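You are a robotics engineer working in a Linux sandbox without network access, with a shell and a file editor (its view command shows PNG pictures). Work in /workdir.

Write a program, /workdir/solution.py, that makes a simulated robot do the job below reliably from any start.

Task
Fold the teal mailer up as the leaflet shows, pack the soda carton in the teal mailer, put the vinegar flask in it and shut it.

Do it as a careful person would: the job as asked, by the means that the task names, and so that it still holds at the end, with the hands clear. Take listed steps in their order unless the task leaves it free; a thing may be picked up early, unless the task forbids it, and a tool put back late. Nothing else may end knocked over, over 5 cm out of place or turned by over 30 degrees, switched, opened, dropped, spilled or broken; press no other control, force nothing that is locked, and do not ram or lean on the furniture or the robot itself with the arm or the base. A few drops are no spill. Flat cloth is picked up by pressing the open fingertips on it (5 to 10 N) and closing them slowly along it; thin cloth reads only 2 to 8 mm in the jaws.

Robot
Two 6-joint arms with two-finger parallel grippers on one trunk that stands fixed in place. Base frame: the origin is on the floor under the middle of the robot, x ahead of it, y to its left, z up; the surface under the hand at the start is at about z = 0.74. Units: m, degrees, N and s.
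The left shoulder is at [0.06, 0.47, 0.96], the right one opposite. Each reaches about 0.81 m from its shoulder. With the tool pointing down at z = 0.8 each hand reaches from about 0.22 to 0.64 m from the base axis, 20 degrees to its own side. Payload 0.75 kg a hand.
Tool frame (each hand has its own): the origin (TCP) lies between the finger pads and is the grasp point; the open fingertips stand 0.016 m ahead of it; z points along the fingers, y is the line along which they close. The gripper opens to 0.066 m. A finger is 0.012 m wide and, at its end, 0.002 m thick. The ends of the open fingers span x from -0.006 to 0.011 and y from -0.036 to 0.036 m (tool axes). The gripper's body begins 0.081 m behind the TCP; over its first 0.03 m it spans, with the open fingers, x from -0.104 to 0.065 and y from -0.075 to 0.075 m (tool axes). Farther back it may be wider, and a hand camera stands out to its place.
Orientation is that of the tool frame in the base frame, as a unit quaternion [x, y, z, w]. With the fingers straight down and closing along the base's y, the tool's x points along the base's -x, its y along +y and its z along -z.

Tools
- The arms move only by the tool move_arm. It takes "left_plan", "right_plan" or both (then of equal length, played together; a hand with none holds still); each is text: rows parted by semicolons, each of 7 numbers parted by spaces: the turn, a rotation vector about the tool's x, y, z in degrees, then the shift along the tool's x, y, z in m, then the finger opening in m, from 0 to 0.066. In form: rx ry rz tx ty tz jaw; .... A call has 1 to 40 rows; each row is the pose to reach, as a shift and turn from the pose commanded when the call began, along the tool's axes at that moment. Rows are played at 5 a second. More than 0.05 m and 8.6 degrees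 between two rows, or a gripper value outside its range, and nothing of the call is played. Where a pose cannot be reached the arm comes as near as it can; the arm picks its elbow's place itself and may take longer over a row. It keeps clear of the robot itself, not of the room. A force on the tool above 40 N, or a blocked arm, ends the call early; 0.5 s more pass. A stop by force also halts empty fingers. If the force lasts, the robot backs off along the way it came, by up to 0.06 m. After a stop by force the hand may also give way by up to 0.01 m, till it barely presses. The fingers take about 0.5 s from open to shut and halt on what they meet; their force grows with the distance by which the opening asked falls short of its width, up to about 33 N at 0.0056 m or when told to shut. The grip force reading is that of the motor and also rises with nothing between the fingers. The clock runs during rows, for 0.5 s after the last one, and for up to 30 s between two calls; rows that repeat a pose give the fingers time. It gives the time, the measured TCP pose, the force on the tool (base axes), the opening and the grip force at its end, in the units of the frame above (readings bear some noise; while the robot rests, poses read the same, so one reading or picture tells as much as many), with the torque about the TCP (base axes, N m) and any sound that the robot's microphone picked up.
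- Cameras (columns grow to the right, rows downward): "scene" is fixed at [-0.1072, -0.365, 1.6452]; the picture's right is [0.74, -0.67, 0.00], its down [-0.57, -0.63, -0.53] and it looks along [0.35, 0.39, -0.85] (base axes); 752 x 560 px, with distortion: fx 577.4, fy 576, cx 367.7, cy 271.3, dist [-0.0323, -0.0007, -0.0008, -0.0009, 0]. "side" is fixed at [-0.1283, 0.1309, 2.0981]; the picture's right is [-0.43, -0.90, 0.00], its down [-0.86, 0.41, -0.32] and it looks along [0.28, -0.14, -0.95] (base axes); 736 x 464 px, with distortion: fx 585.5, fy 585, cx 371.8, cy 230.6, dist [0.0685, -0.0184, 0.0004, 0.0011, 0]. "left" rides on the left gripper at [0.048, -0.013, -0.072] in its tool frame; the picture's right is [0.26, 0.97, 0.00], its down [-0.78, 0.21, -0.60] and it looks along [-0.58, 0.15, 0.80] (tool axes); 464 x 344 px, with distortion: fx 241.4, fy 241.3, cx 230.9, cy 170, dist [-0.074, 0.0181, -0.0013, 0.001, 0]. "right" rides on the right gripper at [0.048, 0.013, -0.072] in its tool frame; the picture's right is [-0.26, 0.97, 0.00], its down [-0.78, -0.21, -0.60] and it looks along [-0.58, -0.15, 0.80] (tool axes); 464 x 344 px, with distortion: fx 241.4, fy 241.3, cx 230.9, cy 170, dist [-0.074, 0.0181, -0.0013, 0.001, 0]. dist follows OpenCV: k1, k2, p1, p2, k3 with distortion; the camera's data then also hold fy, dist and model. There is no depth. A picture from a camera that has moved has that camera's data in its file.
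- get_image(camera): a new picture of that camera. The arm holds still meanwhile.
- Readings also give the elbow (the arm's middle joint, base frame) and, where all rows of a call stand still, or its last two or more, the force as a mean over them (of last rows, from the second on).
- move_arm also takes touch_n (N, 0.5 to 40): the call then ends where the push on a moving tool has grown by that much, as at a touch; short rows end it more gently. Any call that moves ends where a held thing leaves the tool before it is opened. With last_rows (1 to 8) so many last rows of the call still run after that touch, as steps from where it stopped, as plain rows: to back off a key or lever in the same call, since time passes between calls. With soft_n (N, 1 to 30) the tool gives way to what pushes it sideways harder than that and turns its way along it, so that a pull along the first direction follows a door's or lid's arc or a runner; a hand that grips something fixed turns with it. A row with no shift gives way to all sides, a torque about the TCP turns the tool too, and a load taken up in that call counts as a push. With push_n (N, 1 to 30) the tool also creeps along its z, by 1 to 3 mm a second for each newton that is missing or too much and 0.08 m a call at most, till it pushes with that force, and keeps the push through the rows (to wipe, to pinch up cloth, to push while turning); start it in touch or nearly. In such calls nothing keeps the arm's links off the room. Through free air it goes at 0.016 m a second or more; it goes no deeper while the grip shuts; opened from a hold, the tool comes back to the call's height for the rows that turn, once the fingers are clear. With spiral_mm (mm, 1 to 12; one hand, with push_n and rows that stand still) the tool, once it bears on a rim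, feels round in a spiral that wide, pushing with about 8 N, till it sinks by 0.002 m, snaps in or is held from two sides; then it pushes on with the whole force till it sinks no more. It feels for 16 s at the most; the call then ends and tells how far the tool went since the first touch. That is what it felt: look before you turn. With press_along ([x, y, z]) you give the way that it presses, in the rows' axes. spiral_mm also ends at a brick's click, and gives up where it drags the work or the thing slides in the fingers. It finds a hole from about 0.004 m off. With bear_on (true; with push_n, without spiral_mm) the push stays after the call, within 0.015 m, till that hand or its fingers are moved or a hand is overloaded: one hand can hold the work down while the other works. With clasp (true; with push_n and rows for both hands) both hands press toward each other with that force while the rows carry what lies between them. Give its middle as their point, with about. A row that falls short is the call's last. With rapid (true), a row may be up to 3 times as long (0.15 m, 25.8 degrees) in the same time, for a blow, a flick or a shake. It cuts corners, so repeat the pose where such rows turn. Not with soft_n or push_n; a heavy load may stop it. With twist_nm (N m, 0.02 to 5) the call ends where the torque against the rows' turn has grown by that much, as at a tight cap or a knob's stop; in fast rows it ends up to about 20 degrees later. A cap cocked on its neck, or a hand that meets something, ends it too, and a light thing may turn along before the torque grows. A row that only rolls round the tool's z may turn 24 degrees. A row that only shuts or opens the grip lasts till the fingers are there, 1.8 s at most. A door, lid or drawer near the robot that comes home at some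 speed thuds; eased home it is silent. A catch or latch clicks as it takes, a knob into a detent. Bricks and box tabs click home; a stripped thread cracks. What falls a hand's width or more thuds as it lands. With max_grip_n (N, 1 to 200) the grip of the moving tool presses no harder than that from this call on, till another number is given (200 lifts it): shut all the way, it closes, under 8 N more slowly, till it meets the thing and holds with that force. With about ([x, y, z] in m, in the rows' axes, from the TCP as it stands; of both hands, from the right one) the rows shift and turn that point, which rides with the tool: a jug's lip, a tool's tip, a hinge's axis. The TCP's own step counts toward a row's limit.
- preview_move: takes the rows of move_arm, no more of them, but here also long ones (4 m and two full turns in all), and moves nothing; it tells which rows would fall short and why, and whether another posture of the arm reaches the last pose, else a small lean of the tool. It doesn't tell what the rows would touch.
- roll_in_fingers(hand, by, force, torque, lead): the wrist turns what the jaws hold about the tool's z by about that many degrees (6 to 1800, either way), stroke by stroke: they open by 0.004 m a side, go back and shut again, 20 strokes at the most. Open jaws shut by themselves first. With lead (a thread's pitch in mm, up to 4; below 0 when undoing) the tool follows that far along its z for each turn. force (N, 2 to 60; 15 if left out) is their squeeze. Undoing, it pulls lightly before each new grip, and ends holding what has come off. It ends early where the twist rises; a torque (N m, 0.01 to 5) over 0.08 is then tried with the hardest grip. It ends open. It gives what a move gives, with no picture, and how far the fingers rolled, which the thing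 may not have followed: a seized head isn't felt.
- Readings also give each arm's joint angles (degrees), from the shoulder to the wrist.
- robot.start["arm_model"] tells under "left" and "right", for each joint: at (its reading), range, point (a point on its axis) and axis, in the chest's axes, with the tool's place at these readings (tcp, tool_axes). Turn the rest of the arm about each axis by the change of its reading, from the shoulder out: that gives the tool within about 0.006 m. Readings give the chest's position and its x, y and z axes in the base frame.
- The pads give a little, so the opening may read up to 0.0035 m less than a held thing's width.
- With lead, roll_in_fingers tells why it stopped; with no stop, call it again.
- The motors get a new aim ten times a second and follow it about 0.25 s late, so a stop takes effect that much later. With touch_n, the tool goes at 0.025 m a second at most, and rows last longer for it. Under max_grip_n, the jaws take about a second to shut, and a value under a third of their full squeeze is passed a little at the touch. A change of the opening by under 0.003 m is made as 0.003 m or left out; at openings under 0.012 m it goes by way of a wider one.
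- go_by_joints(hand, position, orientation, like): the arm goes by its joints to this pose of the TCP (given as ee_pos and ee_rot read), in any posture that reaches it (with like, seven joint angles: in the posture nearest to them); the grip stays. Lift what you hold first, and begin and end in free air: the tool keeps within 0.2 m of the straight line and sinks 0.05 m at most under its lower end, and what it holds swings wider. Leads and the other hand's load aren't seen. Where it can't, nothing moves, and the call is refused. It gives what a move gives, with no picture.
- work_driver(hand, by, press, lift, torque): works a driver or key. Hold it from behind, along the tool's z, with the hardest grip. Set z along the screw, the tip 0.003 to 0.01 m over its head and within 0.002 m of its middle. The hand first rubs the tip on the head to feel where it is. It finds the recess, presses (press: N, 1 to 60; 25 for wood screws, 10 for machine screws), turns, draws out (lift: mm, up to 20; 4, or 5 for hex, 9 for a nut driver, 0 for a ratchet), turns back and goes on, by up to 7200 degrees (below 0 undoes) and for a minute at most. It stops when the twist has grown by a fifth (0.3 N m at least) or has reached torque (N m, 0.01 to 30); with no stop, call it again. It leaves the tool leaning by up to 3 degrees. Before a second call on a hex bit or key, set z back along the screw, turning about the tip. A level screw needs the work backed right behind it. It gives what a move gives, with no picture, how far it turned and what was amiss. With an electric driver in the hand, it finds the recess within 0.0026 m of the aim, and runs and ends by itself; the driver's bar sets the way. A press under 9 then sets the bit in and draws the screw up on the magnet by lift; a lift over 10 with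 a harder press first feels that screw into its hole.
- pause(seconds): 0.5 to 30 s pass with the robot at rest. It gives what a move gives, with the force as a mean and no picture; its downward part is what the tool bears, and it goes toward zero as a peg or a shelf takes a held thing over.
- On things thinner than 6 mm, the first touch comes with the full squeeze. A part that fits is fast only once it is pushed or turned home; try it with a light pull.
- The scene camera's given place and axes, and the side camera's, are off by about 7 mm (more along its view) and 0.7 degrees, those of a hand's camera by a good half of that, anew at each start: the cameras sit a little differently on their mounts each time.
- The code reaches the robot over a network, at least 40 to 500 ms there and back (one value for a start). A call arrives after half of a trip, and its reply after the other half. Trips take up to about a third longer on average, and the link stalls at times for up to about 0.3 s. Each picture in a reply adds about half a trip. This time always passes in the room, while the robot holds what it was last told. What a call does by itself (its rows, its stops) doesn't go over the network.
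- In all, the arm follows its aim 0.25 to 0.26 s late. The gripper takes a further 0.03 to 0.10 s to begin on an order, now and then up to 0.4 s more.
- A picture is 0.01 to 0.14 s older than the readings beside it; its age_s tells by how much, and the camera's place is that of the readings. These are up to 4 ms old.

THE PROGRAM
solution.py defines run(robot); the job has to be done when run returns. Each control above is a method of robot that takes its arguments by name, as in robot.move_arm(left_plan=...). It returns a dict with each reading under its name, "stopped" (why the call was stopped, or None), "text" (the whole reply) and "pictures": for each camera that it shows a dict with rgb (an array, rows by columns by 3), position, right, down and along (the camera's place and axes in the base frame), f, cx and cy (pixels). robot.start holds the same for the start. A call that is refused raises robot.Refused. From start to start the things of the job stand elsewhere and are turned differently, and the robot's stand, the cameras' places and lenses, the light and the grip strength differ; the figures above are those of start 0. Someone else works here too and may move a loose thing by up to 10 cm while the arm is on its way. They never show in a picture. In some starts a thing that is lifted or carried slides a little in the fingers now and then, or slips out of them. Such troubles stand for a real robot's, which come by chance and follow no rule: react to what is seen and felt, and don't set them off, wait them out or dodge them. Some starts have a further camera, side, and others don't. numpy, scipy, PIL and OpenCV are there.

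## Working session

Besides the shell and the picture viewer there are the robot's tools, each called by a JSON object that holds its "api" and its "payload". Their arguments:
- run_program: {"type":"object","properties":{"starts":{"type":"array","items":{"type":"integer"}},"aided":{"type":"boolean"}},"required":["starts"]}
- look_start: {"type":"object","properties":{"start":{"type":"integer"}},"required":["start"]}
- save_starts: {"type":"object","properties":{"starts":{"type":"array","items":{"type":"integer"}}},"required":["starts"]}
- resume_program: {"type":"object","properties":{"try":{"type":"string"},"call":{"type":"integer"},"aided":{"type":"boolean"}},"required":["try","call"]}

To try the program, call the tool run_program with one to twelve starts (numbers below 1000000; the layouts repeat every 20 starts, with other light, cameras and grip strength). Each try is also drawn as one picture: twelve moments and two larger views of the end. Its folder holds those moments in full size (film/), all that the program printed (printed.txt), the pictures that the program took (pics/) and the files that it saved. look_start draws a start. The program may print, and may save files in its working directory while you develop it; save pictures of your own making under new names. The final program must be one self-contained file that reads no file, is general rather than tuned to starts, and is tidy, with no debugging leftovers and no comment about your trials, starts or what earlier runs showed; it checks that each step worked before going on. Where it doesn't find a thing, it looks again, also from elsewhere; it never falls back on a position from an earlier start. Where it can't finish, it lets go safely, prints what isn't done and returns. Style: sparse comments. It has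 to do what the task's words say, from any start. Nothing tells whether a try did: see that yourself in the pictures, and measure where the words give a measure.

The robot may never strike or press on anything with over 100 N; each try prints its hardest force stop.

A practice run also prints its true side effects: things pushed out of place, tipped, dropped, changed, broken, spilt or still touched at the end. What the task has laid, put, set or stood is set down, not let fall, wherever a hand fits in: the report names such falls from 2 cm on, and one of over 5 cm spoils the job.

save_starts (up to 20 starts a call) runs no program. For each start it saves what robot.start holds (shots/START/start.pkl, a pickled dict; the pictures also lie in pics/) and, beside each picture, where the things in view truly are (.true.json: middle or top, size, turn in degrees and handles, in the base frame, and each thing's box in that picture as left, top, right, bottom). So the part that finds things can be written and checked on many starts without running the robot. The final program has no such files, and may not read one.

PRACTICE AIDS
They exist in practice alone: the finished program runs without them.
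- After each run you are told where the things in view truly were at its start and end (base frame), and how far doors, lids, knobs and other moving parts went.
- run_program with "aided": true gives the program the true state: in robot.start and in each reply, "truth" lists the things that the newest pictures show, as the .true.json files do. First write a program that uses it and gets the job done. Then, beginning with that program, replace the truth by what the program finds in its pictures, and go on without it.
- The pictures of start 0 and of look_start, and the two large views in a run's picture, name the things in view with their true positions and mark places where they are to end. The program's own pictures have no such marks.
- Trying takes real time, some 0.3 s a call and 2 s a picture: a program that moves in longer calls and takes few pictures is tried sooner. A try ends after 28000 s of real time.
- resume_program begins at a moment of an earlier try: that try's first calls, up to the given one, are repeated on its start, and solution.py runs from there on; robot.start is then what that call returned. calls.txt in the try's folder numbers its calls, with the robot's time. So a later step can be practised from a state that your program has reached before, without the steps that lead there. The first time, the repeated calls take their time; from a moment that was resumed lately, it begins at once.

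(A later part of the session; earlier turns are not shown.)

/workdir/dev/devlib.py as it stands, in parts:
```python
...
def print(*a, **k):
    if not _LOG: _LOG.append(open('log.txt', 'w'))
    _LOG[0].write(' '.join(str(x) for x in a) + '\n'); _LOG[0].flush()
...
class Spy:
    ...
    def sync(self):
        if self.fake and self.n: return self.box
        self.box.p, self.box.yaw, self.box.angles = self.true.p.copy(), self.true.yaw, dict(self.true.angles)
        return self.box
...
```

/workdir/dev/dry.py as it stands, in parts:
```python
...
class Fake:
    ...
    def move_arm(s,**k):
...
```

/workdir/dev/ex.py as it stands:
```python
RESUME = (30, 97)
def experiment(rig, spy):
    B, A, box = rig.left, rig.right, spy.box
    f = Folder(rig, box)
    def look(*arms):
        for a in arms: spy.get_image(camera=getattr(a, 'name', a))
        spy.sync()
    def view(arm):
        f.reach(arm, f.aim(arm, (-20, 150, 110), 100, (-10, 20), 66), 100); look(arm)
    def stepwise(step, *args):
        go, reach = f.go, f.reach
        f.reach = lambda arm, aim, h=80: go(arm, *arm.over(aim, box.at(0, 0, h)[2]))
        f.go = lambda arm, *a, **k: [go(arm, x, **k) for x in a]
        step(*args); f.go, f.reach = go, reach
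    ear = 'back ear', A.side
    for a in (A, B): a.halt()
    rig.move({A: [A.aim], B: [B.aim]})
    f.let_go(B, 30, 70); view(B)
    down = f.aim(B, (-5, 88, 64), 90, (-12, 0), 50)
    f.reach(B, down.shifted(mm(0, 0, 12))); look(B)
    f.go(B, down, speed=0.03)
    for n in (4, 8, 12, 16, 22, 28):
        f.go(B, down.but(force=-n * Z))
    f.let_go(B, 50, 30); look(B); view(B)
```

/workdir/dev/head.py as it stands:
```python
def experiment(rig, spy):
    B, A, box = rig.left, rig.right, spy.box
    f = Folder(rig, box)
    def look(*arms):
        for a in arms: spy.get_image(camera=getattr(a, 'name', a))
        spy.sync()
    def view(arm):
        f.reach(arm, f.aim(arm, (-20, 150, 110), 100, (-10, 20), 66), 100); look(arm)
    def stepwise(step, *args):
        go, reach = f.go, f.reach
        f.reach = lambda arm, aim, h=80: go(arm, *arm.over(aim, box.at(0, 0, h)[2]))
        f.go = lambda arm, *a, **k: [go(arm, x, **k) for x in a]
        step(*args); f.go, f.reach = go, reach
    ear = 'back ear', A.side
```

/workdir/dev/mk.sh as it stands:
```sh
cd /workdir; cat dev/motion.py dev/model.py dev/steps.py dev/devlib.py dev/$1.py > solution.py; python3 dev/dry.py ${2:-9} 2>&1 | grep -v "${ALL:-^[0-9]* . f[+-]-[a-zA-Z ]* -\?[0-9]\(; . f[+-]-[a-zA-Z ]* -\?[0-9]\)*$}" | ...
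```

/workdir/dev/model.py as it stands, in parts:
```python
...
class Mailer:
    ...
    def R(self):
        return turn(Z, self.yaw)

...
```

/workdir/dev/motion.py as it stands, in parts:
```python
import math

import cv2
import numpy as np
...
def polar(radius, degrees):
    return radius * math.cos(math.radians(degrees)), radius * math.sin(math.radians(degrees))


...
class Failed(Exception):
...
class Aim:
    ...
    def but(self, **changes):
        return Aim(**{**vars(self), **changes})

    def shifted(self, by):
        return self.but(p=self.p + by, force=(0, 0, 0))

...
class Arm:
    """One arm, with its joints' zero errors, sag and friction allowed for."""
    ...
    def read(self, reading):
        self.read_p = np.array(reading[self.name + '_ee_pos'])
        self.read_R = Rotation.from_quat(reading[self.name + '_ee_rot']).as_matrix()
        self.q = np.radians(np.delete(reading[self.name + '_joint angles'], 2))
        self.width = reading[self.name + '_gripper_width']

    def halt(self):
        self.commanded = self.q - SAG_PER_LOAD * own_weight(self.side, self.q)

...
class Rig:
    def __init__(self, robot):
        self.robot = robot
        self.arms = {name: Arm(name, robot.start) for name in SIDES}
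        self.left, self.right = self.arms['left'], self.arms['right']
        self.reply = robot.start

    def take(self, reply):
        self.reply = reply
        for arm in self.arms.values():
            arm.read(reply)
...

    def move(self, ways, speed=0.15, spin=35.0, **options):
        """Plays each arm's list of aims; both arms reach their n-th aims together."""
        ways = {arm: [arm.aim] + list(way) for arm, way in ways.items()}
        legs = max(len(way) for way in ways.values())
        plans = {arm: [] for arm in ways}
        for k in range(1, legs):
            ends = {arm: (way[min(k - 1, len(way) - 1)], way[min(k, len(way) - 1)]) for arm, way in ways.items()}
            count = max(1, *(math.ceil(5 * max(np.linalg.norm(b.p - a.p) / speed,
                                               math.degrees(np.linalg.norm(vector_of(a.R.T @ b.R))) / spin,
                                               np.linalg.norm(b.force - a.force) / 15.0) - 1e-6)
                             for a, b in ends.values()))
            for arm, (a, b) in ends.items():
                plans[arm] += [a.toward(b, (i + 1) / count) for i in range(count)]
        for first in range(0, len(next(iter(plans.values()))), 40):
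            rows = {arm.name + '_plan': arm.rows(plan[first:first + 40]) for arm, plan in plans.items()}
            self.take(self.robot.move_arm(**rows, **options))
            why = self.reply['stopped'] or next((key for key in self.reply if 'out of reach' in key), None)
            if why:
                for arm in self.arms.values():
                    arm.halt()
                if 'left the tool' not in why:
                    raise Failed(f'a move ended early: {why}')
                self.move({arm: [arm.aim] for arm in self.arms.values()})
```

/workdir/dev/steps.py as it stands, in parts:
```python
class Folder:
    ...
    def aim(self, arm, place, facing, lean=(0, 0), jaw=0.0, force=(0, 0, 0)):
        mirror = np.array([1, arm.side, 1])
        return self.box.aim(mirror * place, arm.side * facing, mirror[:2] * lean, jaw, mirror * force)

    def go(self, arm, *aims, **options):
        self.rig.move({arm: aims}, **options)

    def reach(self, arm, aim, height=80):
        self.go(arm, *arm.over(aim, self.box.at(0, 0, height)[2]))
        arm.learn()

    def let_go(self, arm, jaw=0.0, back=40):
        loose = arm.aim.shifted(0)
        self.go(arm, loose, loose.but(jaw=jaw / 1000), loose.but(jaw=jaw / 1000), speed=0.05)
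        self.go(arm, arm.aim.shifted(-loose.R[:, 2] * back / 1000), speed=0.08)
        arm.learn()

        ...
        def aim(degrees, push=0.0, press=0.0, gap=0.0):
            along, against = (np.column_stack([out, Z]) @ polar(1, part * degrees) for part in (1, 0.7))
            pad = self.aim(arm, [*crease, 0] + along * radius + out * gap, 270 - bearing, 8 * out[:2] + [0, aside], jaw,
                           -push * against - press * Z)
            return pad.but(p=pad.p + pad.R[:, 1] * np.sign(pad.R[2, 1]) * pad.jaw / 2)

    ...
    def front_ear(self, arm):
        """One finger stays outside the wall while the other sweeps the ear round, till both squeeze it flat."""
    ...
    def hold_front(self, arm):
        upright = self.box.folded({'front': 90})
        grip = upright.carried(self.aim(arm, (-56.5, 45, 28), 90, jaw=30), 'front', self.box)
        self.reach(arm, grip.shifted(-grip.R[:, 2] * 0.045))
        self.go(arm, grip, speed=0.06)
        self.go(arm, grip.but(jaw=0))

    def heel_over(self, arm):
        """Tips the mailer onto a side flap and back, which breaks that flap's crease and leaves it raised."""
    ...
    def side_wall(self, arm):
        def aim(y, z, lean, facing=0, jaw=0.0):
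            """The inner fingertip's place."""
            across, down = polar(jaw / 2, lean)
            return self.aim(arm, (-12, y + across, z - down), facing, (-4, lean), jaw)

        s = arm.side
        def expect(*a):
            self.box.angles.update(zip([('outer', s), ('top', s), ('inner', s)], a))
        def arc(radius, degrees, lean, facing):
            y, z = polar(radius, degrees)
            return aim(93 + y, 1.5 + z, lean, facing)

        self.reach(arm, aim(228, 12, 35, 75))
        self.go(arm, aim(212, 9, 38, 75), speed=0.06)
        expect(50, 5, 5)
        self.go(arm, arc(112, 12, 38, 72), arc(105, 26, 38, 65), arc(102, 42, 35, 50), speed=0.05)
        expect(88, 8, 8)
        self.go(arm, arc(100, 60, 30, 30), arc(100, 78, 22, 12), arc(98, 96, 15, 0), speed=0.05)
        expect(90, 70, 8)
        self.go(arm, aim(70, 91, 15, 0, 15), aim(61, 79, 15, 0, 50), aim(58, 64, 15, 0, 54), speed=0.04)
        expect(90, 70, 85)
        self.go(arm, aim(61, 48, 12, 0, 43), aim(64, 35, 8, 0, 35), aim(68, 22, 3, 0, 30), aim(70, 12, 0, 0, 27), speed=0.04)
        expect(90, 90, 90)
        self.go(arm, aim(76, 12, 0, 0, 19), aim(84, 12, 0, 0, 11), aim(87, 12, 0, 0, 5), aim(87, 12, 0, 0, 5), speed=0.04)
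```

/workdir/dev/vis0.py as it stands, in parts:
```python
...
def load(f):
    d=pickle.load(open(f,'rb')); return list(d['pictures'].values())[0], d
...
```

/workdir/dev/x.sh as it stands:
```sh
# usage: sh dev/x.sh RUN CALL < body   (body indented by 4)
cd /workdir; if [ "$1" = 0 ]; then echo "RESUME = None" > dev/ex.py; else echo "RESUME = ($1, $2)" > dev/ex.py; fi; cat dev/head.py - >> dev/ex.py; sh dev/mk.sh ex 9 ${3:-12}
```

{"api": "resume_program", "payload": {"try": "030_start9", "call": 97, "aided": true}}

```text
start 9: the program ran to its end; ended at 258 s after 14 calls; force stops 1, the hardest at 43 N; side effects: ck box right back ear is still touched; ck box left roll is still touched; picture: runs/032_start9/film.png
truly, at the start (base frame, m): teal mailer middle [0.342, -0.02, 0.75], turned -90.0 degrees; soda carton middle [0.42, 0.328, 0.764], turned 124.0 degrees; teal mailer inside top [0.346, -0.02, 0.752], turned -90.0 degrees; vinegar flask middle [0.389, -0.374, 0.761], turned -18.0 degrees; teal mailer left wall top middle [0.342, 0.136, 0.75], turned to -0.0 degrees (shut 90.0, open 0.0); teal mailer left inner wall middle [0.342, 0.168, 0.75], turned to -0.0 degrees (shut 90.0, open 0.0); teal mailer left outer wall middle [0.342, 0.103, 0.75], turned to 0.0 degrees (shut 90.0, open 0.0); teal mailer left front ear middle [0.257, 0.095, 0.75], turned to -0.0 degrees (shut 90.0, open 0.0); teal mailer left back ear middle [0.427, 0.095, 0.75], turned to 0.0 degrees (shut 90.0, open 0.0); teal mailer right inner wall middle [0.342, -0.208, 0.75], turned to -0.0 degrees (shut 90.0, open 0.0); teal mailer right wall top middle [0.342, -0.176, 0.75], turned to -0.0 degrees (shut 90.0, open 0.0); teal mailer right back ear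 middle [0.427, -0.135, 0.75], turned to 0.0 degrees (shut 90.0, open 0.0); teal mailer right outer wall middle [0.342, -0.143, 0.75], turned to 0.0 degrees (shut 90.0, open 0.0); teal mailer front wall middle [0.256, -0.02, 0.75], turned to 0.0 degrees (shut 90.0, open 0.0); teal mailer back wall middle [0.428, -0.02, 0.75], turned to -0.0 degrees (shut 90.0, open 0.0); teal mailer right lid wing middle [0.513, -0.124, 0.75], turned to 0.0 degrees (shut 90.0, open 0.0)
truly, at the end (base frame, m): teal mailer middle [0.36, -0.003, 0.751], turned -87.0 degrees; soda carton middle [0.42, 0.328, 0.764], turned 124.0 degrees; teal mailer inside top [0.364, -0.003, 0.752], turned -87.0 degrees; vinegar flask middle [0.389, -0.374, 0.761], turned -18.0 degrees; teal mailer right back ear middle [0.396, -0.09, 0.778], turned to 93.0 degrees (shut 90.0, open 0.0); teal mailer left wall top middle [0.356, 0.086, 0.811], turned to 69.4 degrees (shut 90.0, open 0.0); teal mailer right outer wall middle [0.367, -0.126, 0.751], turned to 0.6 degrees (shut 90.0, open 0.0); teal mailer left inner wall middle [0.356, 0.082, 0.783], turned to 108.4 degrees (shut 90.0, open 0.0); teal mailer left outer wall middle [0.356, 0.09, 0.78], turned to 90.1 degrees (shut 90.0, open 0.0); teal mailer left front ear middle [0.322, 0.084, 0.78], turned to 90.5 degrees (shut 90.0, open 0.0); teal mailer right wall top middle [0.368, -0.159, 0.751], turned to -0.0 degrees (shut 90.0, open 0.0); teal mailer left lid wing middle [0.412, 0.103, 0.865], turned to -1.5 degrees (shut 90.0, open 0.0); teal mailer right front ear middle [0.303, -0.121, 0.778], turned to -12.4 degrees (shut 90.0, open 0.0); cleaning kit board middle [0.42, -0.02, 0.744], turned -90.0 degrees; teal mailer back wall middle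 [0.416, -0.001, 0.78], turned to 90.8 degrees (shut 90.0, open 0.0); teal mailer right lid wing middle [0.422, -0.104, 0.865], turned to 0.1 degrees (shut 90.0, open 0.0)
truly, parts that move: teal mailer left wall top turns from 90 (shut) to 0 (open) degrees: -0 at the start, -0 to 70.3 on the way, 69.4 at the end; teal mailer left inner wall turns from 90 (shut) to 0 (open) degrees: -0 at the start, -0 to 109.8 on the way, 108.4 at the end; teal mailer left outer wall turns from 90 (shut) to 0 (open) degrees: 0 at the start, 0 to 90.5 on the way, 90.1 at the end; teal mailer left front ear turns from 90 (shut) to 0 (open) degrees: -0 at the start, -0 to 90.7 on the way, 90.5 at the end; teal mailer left back ear turns from 90 (shut) to 0 (open) degrees: 0 at the start, 0 to 0 on the way, 0 at the end; teal mailer right inner wall turns from 90 (shut) to 0 (open) degrees: -0 at the start, -0 to -0 on the way, -0 at the end; teal mailer right wall top turns from 90 (shut) to 0 (open) degrees: -0 at the start, -0 to -0 on the way, -0 at the end; teal mailer right back ear turns from 90 (shut) to 0 (open) degrees: 0 at the start, 0 to 94 on the way, 93 at the end
```

```bash
cd /workdir; cut -c1-150 runs/032_start9/log.txt | head -50; python3 dev/mont.py last 4 0.8 'p*'
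```

```text
98 l -12,90,12 e 3,-2,5 F -1,1,-3 w 8.6/26 | LOW 90 LIW 109 RBE 93 LWT 70 RFE -12 BW 90 LLW -1 tilt 0/1 carton 420,328,764/124/0 flask 389,-374,761/-1
98 r 24,-92,16 e -1,-1,-2 F 1,3,12 w 1.8/33 | 
99 l -12,90,12 e 3,-1,5 F 0,-4,-1 w 29.6/0 | LOW 89 LIW 108 RBE 92 LWT 69
100 l -17,90,82 e 1,1,-2 F 1,0,-5 w 29.6/0 | 
101 l -20,150,110 e 2,0,0 F 6,-6,-3 w 65.7/0 | FW 86
102 pic left 
103 l -5,88,76 e -2,2,-3 F -5,7,1 w 49.8/0 | 
104 pic left LFE 89
105 l -5,88,64 e -1,1,7 F -4,6,15 w 50.1/1 | LIW 109 LOW 90 LFE 90 tilt 0/0
106 l -5,88,64 e -1,1,7 F -4,7,18 w 50.0/1 | LIW 108
107 l -5,88,64 e -2,0,7 F -5,8,21 w 49.5/0 | 
108 l -5,88,64 e -2,0,7 F -6,10,23 w 49.6/0 | 
109 l -5,88,64 e -2,0,7 F -4,7,27 w 49.5/0 | 
110 l -5,88,64 e -1,1,7 F -2,5,34 w 49.2/0 | 
111 l -5,88,64 e -1,1,7 F 1,-1,2 w 49.8/0 | RBE 93 tilt 0/1
   !! stopped : stopped in row 2 (left hand): the force on the tool passed its limit at 43 N (the readings are from after the stop); the commanded pos
<run_path>.Failed: a move ended early: stopped in row 2 (left hand): the force on the tool passed its limit at 43 N (the readings are from after the s
```

View /tmp/a.png

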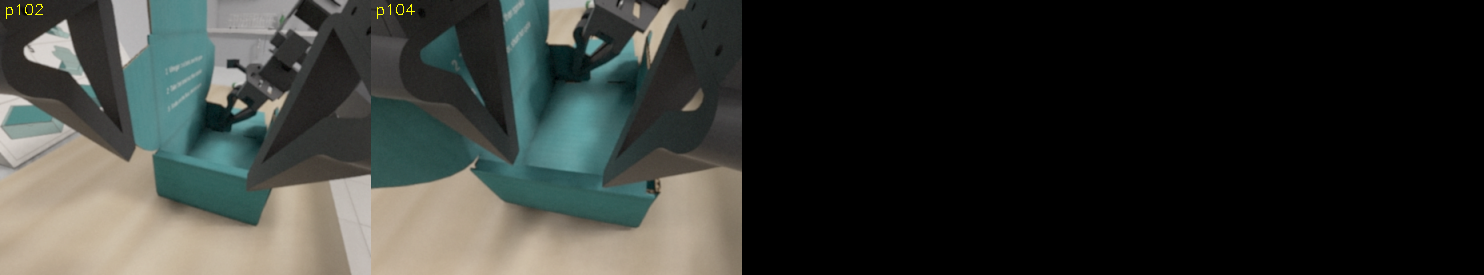

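```bash
cd /workdir; grep -n "half" dev/calfit.py | head -5 | cut -c1-900; NOCHECK=1 sh dev/x.sh 32 102 <<'EOF'
    f.reach(B, f.aim(B, (0, 300, 130), 100, (0, 10), 66))
    f.let_go(A, 30, 60)
    f.reach(A, f.aim(A, (-10, 20, 70), 90, (-20, 15), 66)); look(A)
    f.go(A, f.aim(A, (-5, -50, 30), 90, (-18, 15), 66)); look(A)
    f.go(A, f.aim(A, (10, -68, 18), 90, (-22, 20), 66)); look(A)
    f.go(A, f.aim(A, (-10, -68, 18), 90, (-16, 20), 66)); look(A)
EOF
```

```text
6:half=np.array([(-115,10.5),(-115,91.5),(-113,92),(-111,118),(-98,143),(-62,143),(-59,139),(-57.5,139),(-57.5,153.5),(-54,153.5),(-50,216),(50,216),(54,153.5),(57.5,153.5),(57.5,139),(59,139),(62,143),(98,143),(111,118),(113,92),(115,91.5),(117,84),(120,96),(128,109),(145,123),(162,133),(200,133),(217,85),(225,84),(226,78.5),(255,78.5),(270,73),(278,58)])/1000.
7:poly=np.vstack([half,half[::-1]*[1,-1]])
18:            P.append([*q,0]); N.append([-(b-a)[1]/L,(b-a)[0]/L,0]); I.append(i if i<len(half) else 2*len(half)-2-i)
52:    print([(tuple((half[i]*1000).astype(int).tolist()),round(float(np.median(RR[RI==i])),1)) for i in np.unique(RI)])
dry ok 14 s 113 calls
```

{"api": "resume_program", "payload": {"try": "032_start9", "call": 102, "aided": true}}

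```text
start 9: the program ran to its end; ended at 263 s after 11 calls; force stops 0; side effects: none; picture: runs/033_start9/film.png
truly, at the start (base frame, m): teal mailer middle [0.342, -0.02, 0.75], turned -90.0 degrees; soda carton middle [0.42, 0.328, 0.764], turned 124.0 degrees; teal mailer inside top [0.346, -0.02, 0.752], turned -90.0 degrees; vinegar flask middle [0.389, -0.374, 0.761], turned -18.0 degrees; teal mailer left wall top middle [0.342, 0.136, 0.75], turned to -0.0 degrees (shut 90.0, open 0.0); teal mailer left inner wall middle [0.342, 0.168, 0.75], turned to -0.0 degrees (shut 90.0, open 0.0); teal mailer left outer wall middle [0.342, 0.103, 0.75], turned to 0.0 degrees (shut 90.0, open 0.0); teal mailer left front ear middle [0.257, 0.095, 0.75], turned to -0.0 degrees (shut 90.0, open 0.0); teal mailer left back ear middle [0.427, 0.095, 0.75], turned to 0.0 degrees (shut 90.0, open 0.0); teal mailer right inner wall middle [0.342, -0.208, 0.75], turned to -0.0 degrees (shut 90.0, open 0.0); teal mailer right wall top middle [0.342, -0.176, 0.75], turned to -0.0 degrees (shut 90.0, open 0.0); teal mailer right back ear middle [0.427, -0.135, 0.75], turned to 0.0 degrees (shut 90.0, open 0.0); teal mailer right outer wall middle [0.342, -0.143, 0.75], turned to 0.0 degrees (shut 90.0, open 0.0); teal mailer front wall middle [0.256, -0.02, 0.75], turned to 0.0 degrees (shut 90.0, open 0.0); teal mailer back wall middle [0.428, -0.02, 0.75], turned to -0.0 degrees (shut 90.0, open 0.0); teal mailer right lid wing middle [0.513, -0.124, 0.75], turned to 0.0 degrees (shut 90.0, open 0.0)
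truly, at the end (base frame, m): teal mailer middle [0.349, -0.002, 0.75], turned -85.0 degrees; soda carton middle [0.42, 0.328, 0.764], turned 124.0 degrees; teal mailer inside top [0.353, -0.002, 0.752], turned -85.0 degrees; vinegar flask middle [0.389, -0.374, 0.761], turned -18.0 degrees; teal mailer left outer wall middle [0.34, 0.109, 0.774], turned to 50.9 degrees (shut 90.0, open 0.0); teal mailer left inner wall middle [0.341, 0.101, 0.816], turned to 57.2 degrees (shut 90.0, open 0.0); teal mailer left front ear middle [0.301, 0.084, 0.785], turned to 89.5 degrees (shut 90.0, open 0.0); teal mailer left wall top middle [0.339, 0.127, 0.8], turned to 46.0 degrees (shut 90.0, open 0.0); teal mailer left back ear middle [0.4, 0.095, 0.788], turned to 83.7 degrees (shut 90.0, open 0.0); teal mailer front wall middle [0.284, -0.007, 0.778], turned to 72.9 degrees (shut 90.0, open 0.0); teal mailer back wall middle [0.426, 0.004, 0.772], turned to 45.3 degrees (shut 90.0, open 0.0); cleaning kit board middle [0.42, -0.02, 0.744], turned -90.0 degrees; teal mailer left lid wing middle [0.478, 0.112, 0.831], turned to -1.4 degrees (shut 90.0, open 0.0); teal mailer lid middle [0.485, 0.008, 0.831], turned to -0.4 degrees (shut 90.0, open 0.0); teal mailer right back ear middle [0.415, -0.089, 0.788], turned to 85.8 degrees (shut 90.0, open 0.0); teal mailer right outer wall middle [0.359, -0.125, 0.751], turned to 0.2 degrees (shut 90.0, open 0.0)
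truly, parts that move: teal mailer left wall top turns from 90 (shut) to 0 (open) degrees: -0 at the start, -0 to 70.3 on the way, 46 at the end; teal mailer left inner wall turns from 90 (shut) to 0 (open) degrees: -0 at the start, -0 to 109.8 on the way, 57.2 at the end; teal mailer left outer wall turns from 90 (shut) to 0 (open) degrees: 0 at the start, 0 to 90 on the way, 50.9 at the end; teal mailer left front ear turns from 90 (shut) to 0 (open) degrees: -0 at the start, -0 to 89.5 on the way, 89.5 at the end; teal mailer left back ear turns from 90 (shut) to 0 (open) degrees: 0 at the start, 0 to 83.7 on the way, 83.7 at the end; teal mailer right inner wall turns from 90 (shut) to 0 (open) degrees: -0 at the start, -0 to -0 on the way, -0 at the end; teal mailer right wall top turns from 90 (shut) to 0 (open) degrees: -0 at the start, -0 to -0 on the way, -0 at the end; teal mailer right back ear turns from 90 (shut) to 0 (open) degrees: 0 at the start, 0 to 94 on the way, 85.8 at the end
```

```bash
cd /workdir; cut -c1-150 runs/033_start9/log.txt | head -50; python3 dev/mont.py last 2 1.5 'p*'
```

```text
103 l 0,300,130 e 2,2,1 F -1,-1,-6 w 65.7/0 | RBE 92 RFE -12 BW 90 FW 86 LID -1 LIW 108 LOW 89 tilt 0/1 carton 420,328,764/124/0 flask 389,-374,761/-1
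104 r 24,-92,16 e -1,-2,-3 F -1,-2,0 w 29.8/0 | RBE 85 BW 46 LID 0 LIW 57 LOW 51 tilt 0/0 box 359,-3,3.0
105 r -6,-92,68 e 2,0,1 F 4,7,-5 w 29.8/0 | LWT 46
106 r -10,-20,70 e 1,-1,-3 F 1,1,2 w 65.8/0 | 
107 pic right LFE 89 LBE 83
108 r -5,50,30 e 3,1,2 F -4,-10,2 w 65.8/0 | FW 74 BW 45 LLW -1 box 357,-2,2.5
109 pic right box 357,-1,2.5
110 r 10,68,18 e 3,1,1 F -4,-10,4 w 65.8/0 | 
111 pic right 
112 r -10,68,18 e 3,5,4 F 5,11,-5 w 65.8/0 | FW 73 box 350,-2,4.5
113 pic right FW 72 box 349,-2,4.5
```

View /tmp/a.png

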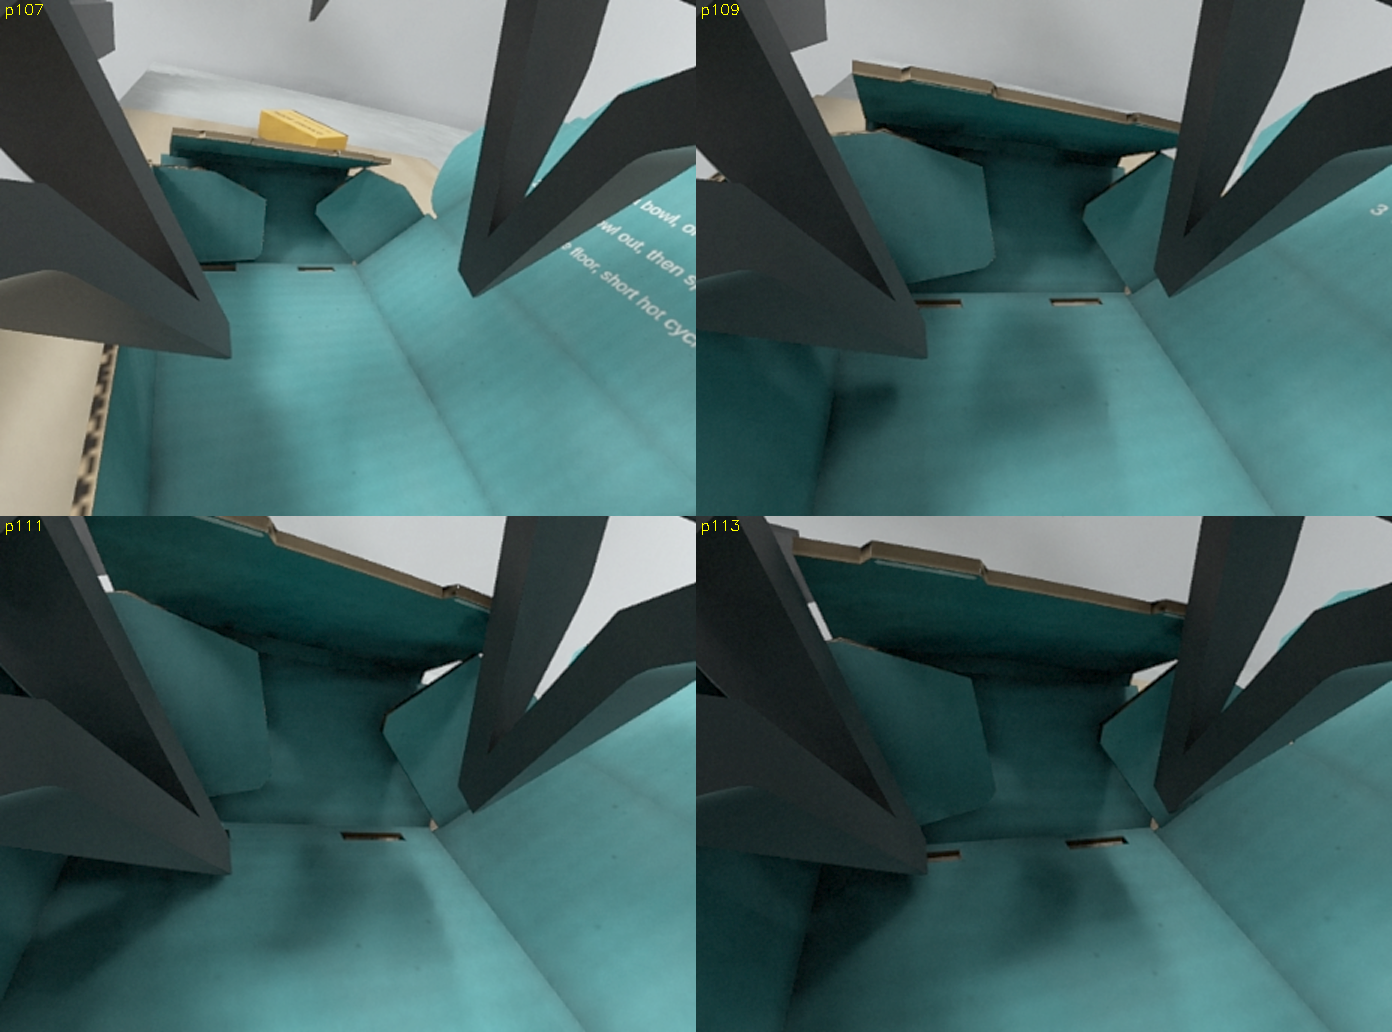

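```bash
cd /workdir; python3 - <<'EOF'
import pickle,cv2,numpy as np
def im(n):
    r=pickle.load(open(f'runs/033_start9/p{n}.pkl','rb')); return cv2.cvtColor(np.array(list(r['pictures'].values())[0]['rgb']),cv2.COLOR_RGB2BGR)
a=im(113); b=im(111); c=im(109)
g=lambda x:(255*(x/255.)**0.6).astype(np.uint8)
Z=lambda x:cv2.resize(g(x),(600,250),interpolation=cv2.INTER_CUBIC)
out=np.vstack([np.hstack([Z(a[5:55,95:215]),Z(a[35:85,260:380])]),np.hstack([Z(b[200:225,220:280]),Z(a[205:230,237:297])])])
cv2.imwrite('/tmp/a.png',out)
EOF
```

```text
(no output)
```

View /tmp/a.png

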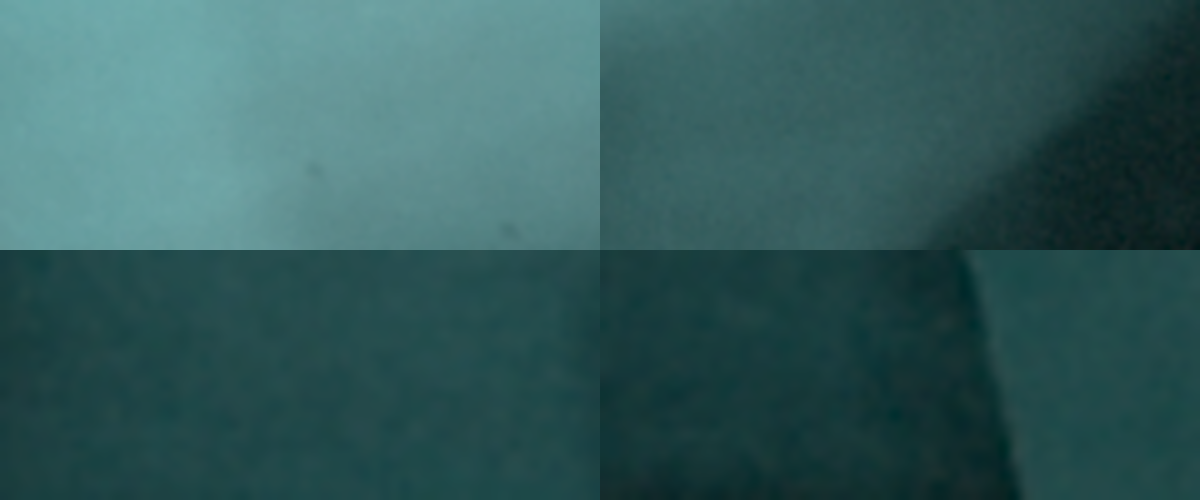

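```bash
cd /workdir; cat dev/mont.py | head -30; python3 - <<'EOF'
import pickle,cv2,numpy as np
def im(n):
    r=pickle.load(open(f'runs/033_start9/p{n}.pkl','rb')); return cv2.cvtColor(np.array(list(r['pictures'].values())[0]['rgb']),cv2.COLOR_RGB2BGR)
a=im(113); b=im(111); print(a.shape)
s=a.shape[1]/464
g=lambda x:(255*(x/255.)**0.6).astype(np.uint8)
Z=lambda x,y0,y1,x0,x1:cv2.resize(g(x[int(y0*s):int(y1*s),int(x0*s):int(x1*s)]),(600,250),interpolation=cv2.INTER_CUBIC)
out=np.vstack([np.hstack([Z(a,5,55,95,215),Z(a,35,85,260,380)]),np.hstack([Z(b,200,225,220,280),Z(a,205,230,237,297)])])
cv2.imwrite('/tmp/a.png',out)
EOF
```

```text
import sys, pickle, glob, os
import numpy as np, cv2
# usage: mont.py run cols scale names...
run=sorted(glob.glob('/workdir/runs/%03d_*'%int(sys.argv[1])))[0] if sys.argv[1]!='last' else sorted(glob.glob('/workdir/runs/*'))[-1]
cols=int(sys.argv[2]); sc=float(sys.argv[3]); ims=[]
for n in sys.argv[4:]:
    for f in sorted(glob.glob(f'{run}/{n}.pkl'),key=os.path.getmtime) or sorted(glob.glob(f'{run}/{n}.png')):
        if f.endswith('pkl'):
            d=pickle.load(open(f,'rb')); cam,p=list(d['pictures'].items())[0]; im=p['rgb'][:,:,::-1]
        else:
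            im=cv2.imread(f); cam=f.split('_')[-1][:-4]
        if cam in('left','right'): im=im[::-1,::-1]
        W,H=int(464*sc),int(344*sc)
        k=min(W/im.shape[1],H/im.shape[0])
        im=cv2.resize(np.ascontiguousarray(im),None,fx=k,fy=k,interpolation=cv2.INTER_AREA if k<1 else cv2.INTER_CUBIC)
        im=(255*(im/255.)**0.7).astype(np.uint8)
        o=np.zeros((H,W,3),np.uint8); o[:im.shape[0],:im.shape[1]]=im[:H,:W]
        cv2.putText(o,os.path.basename(f)[:-4],(4,14),0,0.5,(0,255,255),1); ims.append(o)
while len(ims)%cols: ims.append(ims[0]*0)
cv2.imwrite('/tmp/a.png',np.vstack([np.hstack(ims[i:i+cols]) for i in range(0,len(ims),cols)]))
(344, 464, 3)
```

View /tmp/a.png

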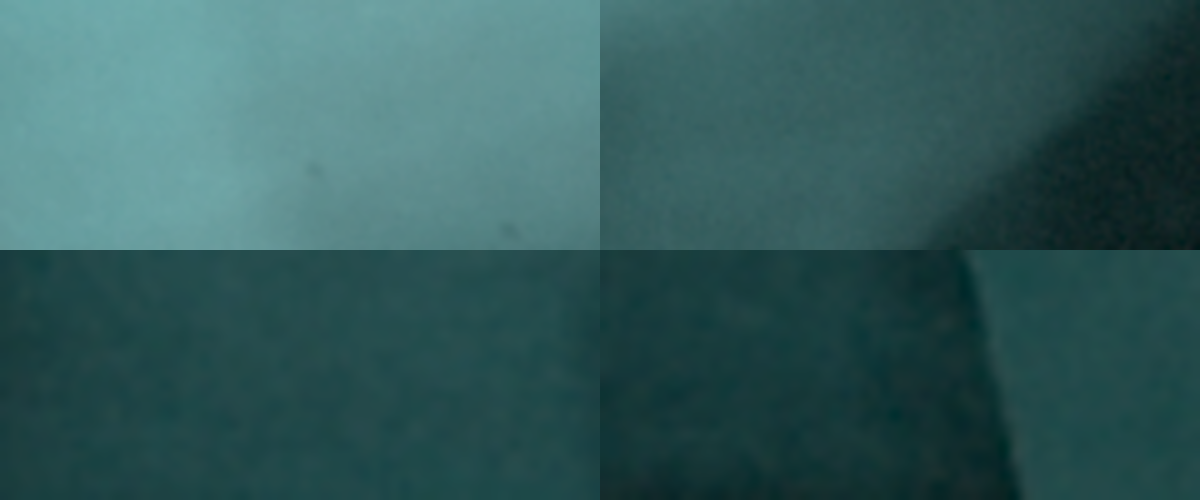

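```bash
cd /workdir; python3 - <<'EOF'
import pickle,cv2,numpy as np
def im(n):
    r=pickle.load(open(f'runs/033_start9/p{n}.pkl','rb')); return cv2.cvtColor(np.array(list(r['pictures'].values())[0]['rgb']),cv2.COLOR_RGB2BGR)[::-1,::-1]
a=im(113); b=im(111)
g=lambda x:(255*(x/255.)**0.5).astype(np.uint8)
Z=lambda x,y0,y1,x0,x1:cv2.resize(g(x[y0:y1,x0:x1]),(500,208),interpolation=cv2.INTER_CUBIC)
out=np.vstack([np.hstack([Z(a,5,55,95,215),Z(a,35,85,260,380)]),np.hstack([Z(b,200,225,220,280),Z(a,205,230,237,297)])])
cv2.imwrite('/tmp/a.png',out)
EOF
```

```text
(no output)
```

View /tmp/a.png

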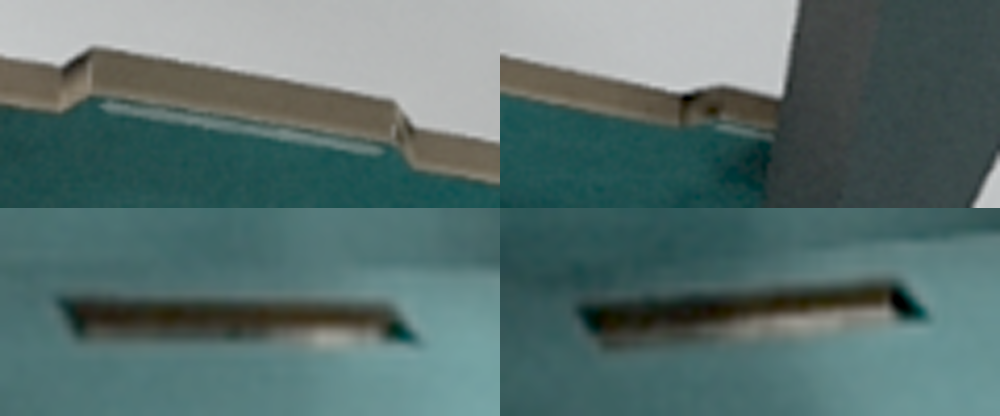

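```bash
cd /workdir; NOCHECK=1 sh dev/x.sh 30 97 <<'EOF'
    for a in (A, B): a.halt()
    rig.move({A: [A.aim], B: [B.aim]})
    f.go(B, B.aim.but(force=-8 * Z))
    f.go(B, B.aim.but(force=-14 * Z))
    f.go(B, B.aim.but(jaw=0.0), B.aim.but(jaw=0.0), max_grip_n=12)
    f.go(B, B.aim.but(jaw=0.0), B.aim.but(jaw=0.0), max_grip_n=6)
    f.go(B, B.aim.but(jaw=0.0), B.aim.but(jaw=0.0), max_grip_n=3)
    f.go(B, B.aim.but(jaw=0.0), B.aim.but(jaw=0.0), max_grip_n=200)
    f.let_go(B, 30, 70); view(B)
    f.let_go(A, 30, 60); look(B)
EOF
```

```text
dry ok 22 s 111 calls
```

{"api": "resume_program", "payload": {"try": "030_start9", "call": 97, "aided": true}}

```text
start 9: the program ran to its end; ended at 260 s after 14 calls; force stops 0; side effects: none; picture: runs/034_start9/film.png
truly, at the start (base frame, m): teal mailer middle [0.342, -0.02, 0.75], turned -90.0 degrees; soda carton middle [0.42, 0.328, 0.764], turned 124.0 degrees; teal mailer inside top [0.346, -0.02, 0.752], turned -90.0 degrees; vinegar flask middle [0.389, -0.374, 0.761], turned -18.0 degrees; teal mailer left wall top middle [0.342, 0.136, 0.75], turned to -0.0 degrees (shut 90.0, open 0.0); teal mailer left inner wall middle [0.342, 0.168, 0.75], turned to -0.0 degrees (shut 90.0, open 0.0); teal mailer left outer wall middle [0.342, 0.103, 0.75], turned to 0.0 degrees (shut 90.0, open 0.0); teal mailer left front ear middle [0.257, 0.095, 0.75], turned to -0.0 degrees (shut 90.0, open 0.0); teal mailer left back ear middle [0.427, 0.095, 0.75], turned to 0.0 degrees (shut 90.0, open 0.0); teal mailer right inner wall middle [0.342, -0.208, 0.75], turned to -0.0 degrees (shut 90.0, open 0.0); teal mailer right wall top middle [0.342, -0.176, 0.75], turned to -0.0 degrees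 (shut 90.0, open 0.0); teal mailer right back ear middle [0.427, -0.135, 0.75], turned to 0.0 degrees (shut 90.0, open 0.0); teal mailer right outer wall middle [0.342, -0.143, 0.75], turned to 0.0 degrees (shut 90.0, open 0.0); teal mailer front wall middle [0.256, -0.02, 0.75], turned to 0.0 degrees (shut 90.0, open 0.0); teal mailer back wall middle [0.428, -0.02, 0.75], turned to -0.0 degrees (shut 90.0, open 0.0); teal mailer right lid wing middle [0.513, -0.124, 0.75], turned to 0.0 degrees (shut 90.0, open 0.0)
truly, at the end (base frame, m): teal mailer middle [0.36, -0.003, 0.75], turned -87.0 degrees; soda carton middle [0.42, 0.328, 0.764], turned 124.0 degrees; teal mailer inside top [0.364, -0.003, 0.752], turned -87.0 degrees; vinegar flask middle [0.389, -0.374, 0.761], turned -18.0 degrees; teal mailer right back ear middle [0.396, -0.093, 0.778], turned to 86.0 degrees (shut 90.0, open 0.0); teal mailer right front ear middle [0.303, -0.12, 0.778], turned to -12.4 degrees (shut 90.0, open 0.0); teal mailer right lid wing middle [0.422, -0.104, 0.865], turned to 0.1 degrees (shut 90.0, open 0.0); teal mailer left lid wing middle [0.412, 0.103, 0.865], turned to -1.5 degrees (shut 90.0, open 0.0); teal mailer right outer wall middle [0.366, -0.126, 0.751], turned to 0.6 degrees (shut 90.0, open 0.0); teal mailer left wall top middle [0.356, 0.087, 0.81], turned to 81.0 degrees (shut 90.0, open 0.0); teal mailer right wall top middle [0.368, -0.158, 0.751], turned to -0.0 degrees (shut 90.0, open 0.0); teal mailer front wall middle [0.303, -0.005, 0.78], turned to 87.9 degrees (shut 90.0, open 0.0); teal mailer left outer wall middle [0.356, 0.091, 0.78], turned to 89.6 degrees (shut 90.0, open 0.0); teal mailer lid middle [0.417, 0.0, 0.864], turned to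 -1.3 degrees (shut 90.0, open 0.0); teal mailer left inner wall middle [0.356, 0.084, 0.782], turned to 98.2 degrees (shut 90.0, open 0.0); teal mailer back wall middle [0.416, 0.0, 0.78], turned to 90.6 degrees (shut 90.0, open 0.0)
truly, parts that move: teal mailer left wall top turns from 90 (shut) to 0 (open) degrees: -0 at the start, -0 to 81 on the way, 81 at the end; teal mailer left inner wall turns from 90 (shut) to 0 (open) degrees: -0 at the start, -0 to 109.8 on the way, 98.2 at the end; teal mailer left outer wall turns from 90 (shut) to 0 (open) degrees: 0 at the start, 0 to 90 on the way, 89.6 at the end; teal mailer left front ear turns from 90 (shut) to 0 (open) degrees: -0 at the start, -0 to -0 on the way, -0 at the end; teal mailer left back ear turns from 90 (shut) to 0 (open) degrees: 0 at the start, 0 to 0 on the way, 0 at the end; teal mailer right inner wall turns from 90 (shut) to 0 (open) degrees: -0 at the start, -0 to -0 on the way, -0 at the end; teal mailer right wall top turns from 90 (shut) to 0 (open) degrees: -0 at the start, -0 to -0 on the way, -0 at the end; teal mailer right back ear turns from 90 (shut) to 0 (open) degrees: 0 at the start, 0 to 94 on the way, 86 at the end
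```

```bash
cd /workdir; cut -c1-150 runs/034_start9/log.txt | head -50
```

```text
98 l -12,90,12 e 3,-2,5 F -1,1,-3 w 8.6/26 | LOW 90 LIW 109 RBE 93 LWT 70 RFE -12 BW 90 LLW -1 tilt 0/1 carton 420,328,764/124/0 flask 389,-374,761/-1
98 r 24,-92,16 e -1,-1,-2 F 1,3,12 w 1.8/33 | 
99 l -12,90,12 e 4,-2,5 F -1,0,5 w 8.6/26 | RBE 92 tilt 0/0
100 l -12,90,12 e 4,-2,5 F 0,-1,16 w 8.6/26 | 
101 l -12,90,12 e 4,-2,5 F 2,-2,14 w 8.9/14 | LOW 89 LIW 105 LWT 74 FW 86
102 l -12,90,12 e 3,-1,1 F -1,-1,10 w 9.6/7 | LIW 99 LWT 80 FW 87
   !! heard : click, click
103 l -12,90,12 e 3,-2,-1 F 0,-3,5 w 9.7/4 | 
104 l -12,90,12 e 2,-2,-1 F -1,-1,7 w 8.5/33 | LWT 81
105 l -12,90,12 e 2,1,-1 F 5,-9,-5 w 29.5/0 | LIW 98 tilt 0/1 box 360,-3,2.5
106 l -17,90,82 e 1,2,-2 F 0,0,-5 w 29.5/0 | 
107 l -20,150,110 e 2,-1,0 F 6,-7,-3 w 63.5/0 | box 361,-3,2.5
108 pic left box 360,-3,2.5
109 r 25,-89,16 e -1,-2,-2 F -2,-2,2 w 29.8/0 | RBE 86 tilt 0/0 box 361,-3,2.5
110 r -5,-88,68 e 3,1,1 F 4,8,-5 w 29.8/0 | LID -1 box 360,-3,2.5
111 pic left 
```

```bash
cd /workdir
python3 - <<'EOF'
s=open('dev/motion.py').read()
a=s.index("        for first in range(0, len(next(iter(plans.values()))), 40):")
s=s[:a]+'''        while any(plans.values()):
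            rows = {arm.name + '_plan': arm.rows(plan[:40]) for arm, plan in plans.items()}
            self.take(self.robot.move_arm(**rows, **options))
            why, done = self.reply['stopped'] or next((key for key in self.reply if 'out of reach' in key), None), 40
            if why:
                for arm in self.arms.values():
                    arm.halt()
                if not (yielding and 'left the tool' in why):
                    raise Failed(f'a move ended early: {why}')
                count = len(next(iter(plans.values())))
                done = min(int(re.search(r'row (\\d+)|$', why).group(1) or 40), count - 1)
                plans = {arm: plans.get(arm, [arm.aim] * count) for arm in self.arms.values()}
            plans = {arm: plan[done:] for arm, plan in plans.items()}
'''
s=s.replace("spin=35.0, **options","spin=35.0, yielding=False, **options").replace("import math\n","import math\nimport re\n",1)
s=s.replace("""        self.reply = robot.start

    def take(self, reply):
        self.reply = reply
""","""        self.reply, self.clicks = robot.start, 0

    def take(self, reply):
        self.reply = reply
        self.clicks += str(reply.get('heard')).count('click')
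""")
open('dev/motion.py','w').write(s)
s=open('dev/steps.py').read()
s=s.replace("aim(87, 12, 0, 0, 5), aim(87, 12, 0, 0, 5), speed=0.04)","""aim(89.5, 12, 0, 0, 0), aim(89.5, 12, 0, 0, 0), speed=0.04, yielding=True)
        seat = arm.aim.but(force=-14 * Z)
        self.go(arm, seat, yielding=True)
        self.go(arm, seat, seat, max_grip_n=6, yielding=True)
        self.go(arm, seat.but(force=-5 * Z), max_grip_n=200, yielding=True)

    def hold_side(self, arm):
        grip = self.aim(arm, (-15, 89.5, 35), 0, (-8, 0), 36)
        self.reach(arm, grip.shifted(-grip.R[:, 2] * 0.04))
        self.go(arm, grip, speed=0.06)
        self.go(arm, grip.but(jaw=0))
        self.go(arm, grip.but(jaw=0, force=-6 * Z))

    def lean_lid(self, arm):
        def aim(degrees):
            z, x = polar(75, degrees)
            return self.aim(arm, (51 + x, 50, 60 + z), 0, (-35, 0))

        self.reach(arm, aim(-20))
        self.box.angles['lid'] = -36
        self.go(arm, aim(0), aim(18), aim(36), speed=0.06)
        self.box.angles['lid'] = -13
        self.go(arm, aim(-20))""")
open('dev/steps.py','w').write(s)
EOF
sh dev/x.sh 34 104 40 <<'EOF'
    f.let_go(A, 30, 60)
    f.lean_lid(A); spy.sync()
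    f.front_ear(A); view(A)
    f.hold_front(A); f.let_go(B, 30, 70); f.reach(B, f.aim(B, (0, 300, 130), 100, (0, 10), 66))
    f.heel_over(A); 
    f.let_go(A, 30, 45); view(A); view(B)
    f.hold_side(B); look(A)
    stepwise(f.side_wall, A)
    f.let_go(B, 30, 50); view(B)
EOF
```

```text
117 l d405-right d405 19; l motor-right d405 1
118 l d405-right d405 1; l mount-right d405 4; l motor-right d405 2; l rail-right d405 4; l rail-right mount 3
121 l rail-right d405 1; l rail-right mount 1; l motor-right d405 1; l f+-right d405 1
122 l rail-right d405 3; l f+-right d405 19
dry ok 105 s 162 calls
```

```bash
cd /workdir; sh dev/x.sh 34 104 40 <<'EOF'
    f.let_go(A, 30, 60)
    f.lean_lid(A); spy.sync()
    f.front_ear(A); view(A)
    f.let_go(B, 30, 70); f.reach(B, f.aim(B, (0, 300, 130), 100, (0, 10), 66))
    look(A); f.hold_front(A)
    f.heel_over(A); 
    f.let_go(A, 30, 45); view(A); view(B)
    f.hold_side(B); look(A)
    stepwise(f.side_wall, A)
    f.let_go(B, 30, 50); view(B)
EOF
```

```text
dry ok 105 s 163 calls
```

{"api": "resume_program", "payload": {"try": "034_start9", "call": 104, "aided": true}}

```text
start 9: the program ran to its end; ended at 359 s after 59 calls; force stops 0; side effects: ck box right side is still touched; ck box right inner is still touched; picture: runs/035_start9/film.png
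truly, at the start (base frame, m): teal mailer middle [0.342, -0.02, 0.75], turned -90.0 degrees; soda carton middle [0.42, 0.328, 0.764], turned 124.0 degrees; teal mailer inside top [0.346, -0.02, 0.752], turned -90.0 degrees; vinegar flask middle [0.389, -0.374, 0.761], turned -18.0 degrees; teal mailer left wall top middle [0.342, 0.136, 0.75], turned to -0.0 degrees (shut 90.0, open 0.0); teal mailer left inner wall middle [0.342, 0.168, 0.75], turned to -0.0 degrees (shut 90.0, open 0.0); teal mailer left outer wall middle [0.342, 0.103, 0.75], turned to 0.0 degrees (shut 90.0, open 0.0); teal mailer left front ear middle [0.257, 0.095, 0.75], turned to -0.0 degrees (shut 90.0, open 0.0); teal mailer left back ear middle [0.427, 0.095, 0.75], turned to 0.0 degrees (shut 90.0, open 0.0); teal mailer right inner wall middle [0.342, -0.208, 0.75], turned to -0.0 degrees (shut 90.0, open 0.0); teal mailer right wall top middle [0.342, -0.176, 0.75], turned to -0.0 degrees (shut 90.0, open 0.0); teal mailer right back ear middle [0.427, -0.135, 0.75], turned to 0.0 degrees (shut 90.0, open 0.0); teal mailer right outer wall middle [0.342, -0.143, 0.75], turned to 0.0 degrees (shut 90.0, open 0.0); teal mailer front wall middle [0.256, -0.02, 0.75], turned to 0.0 degrees (shut 90.0, open 0.0); teal mailer back wall middle [0.428, -0.02, 0.75], turned to -0.0 degrees (shut 90.0, open 0.0); teal mailer right lid wing middle [0.513, -0.124, 0.75], turned to 0.0 degrees (shut 90.0, open 0.0)
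truly, at the end (base frame, m): teal mailer middle [0.36, 0.003, 0.751], turned -89.0 degrees; soda carton middle [0.42, 0.328, 0.764], turned 124.0 degrees; teal mailer inside top [0.364, 0.003, 0.753], turned -89.0 degrees; vinegar flask middle [0.389, -0.374, 0.761], turned -18.0 degrees; teal mailer right outer wall middle [0.362, -0.091, 0.78], turned to 90.0 degrees (shut 90.0, open 0.0); teal mailer right inner wall middle [0.362, -0.084, 0.783], turned to 109.1 degrees (shut 90.0, open 0.0); teal mailer right front ear middle [0.331, -0.088, 0.778], turned to 89.6 degrees (shut 90.0, open 0.0); teal mailer right wall top middle [0.362, -0.088, 0.811], turned to 71.0 degrees (shut 90.0, open 0.0); teal mailer right back ear middle [0.395, -0.087, 0.78], turned to 89.5 degrees (shut 90.0, open 0.0); teal mailer left wall top middle [0.357, 0.093, 0.812], turned to 81.2 degrees (shut 90.0, open 0.0); teal mailer front wall middle [0.304, 0.001, 0.78], turned to 90.6 degrees (shut 90.0, open 0.0); teal mailer left lid wing middle [0.429, 0.107, 0.865], turned to -1.4 degrees (shut 90.0, open 0.0); cleaning kit board middle [0.42, -0.02, 0.744], turned -90.0 degrees; teal mailer left outer wall middle [0.357, 0.096, 0.782], turned to 89.6 degrees (shut 90.0, open 0.0); teal mailer left front ear middle [0.326, 0.092, 0.78], turned to 89.5 degrees (shut 90.0, open 0.0); teal mailer left inner wall middle [0.358, 0.089, 0.783], turned to 98.0 degrees (shut 90.0, open 0.0)
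truly, parts that move: teal mailer left wall top turns from 90 (shut) to 0 (open) degrees: -0 at the start, -0 to 81.3 on the way, 81.2 at the end; teal mailer left inner wall turns from 90 (shut) to 0 (open) degrees: -0 at the start, -0 to 109.8 on the way, 98 at the end; teal mailer left outer wall turns from 90 (shut) to 0 (open) degrees: 0 at the start, 0 to 90 on the way, 89.6 at the end; teal mailer left front ear turns from 90 (shut) to 0 (open) degrees: -0 at the start, -0 to 89.5 on the way, 89.5 at the end; teal mailer left back ear turns from 90 (shut) to 0 (open) degrees: 0 at the start, 0 to 89.5 on the way, 89.5 at the end; teal mailer right inner wall turns from 90 (shut) to 0 (open) degrees: -0 at the start, -0 to 110.3 on the way, 109.1 at the end; teal mailer right wall top turns from 90 (shut) to 0 (open) degrees: -0 at the start, -0 to 98.4 on the way, 71 at the end; teal mailer right back ear turns from 90 (shut) to 0 (open) degrees: 0 at the start, 0 to 94 on the way, 89.5 at the end
```

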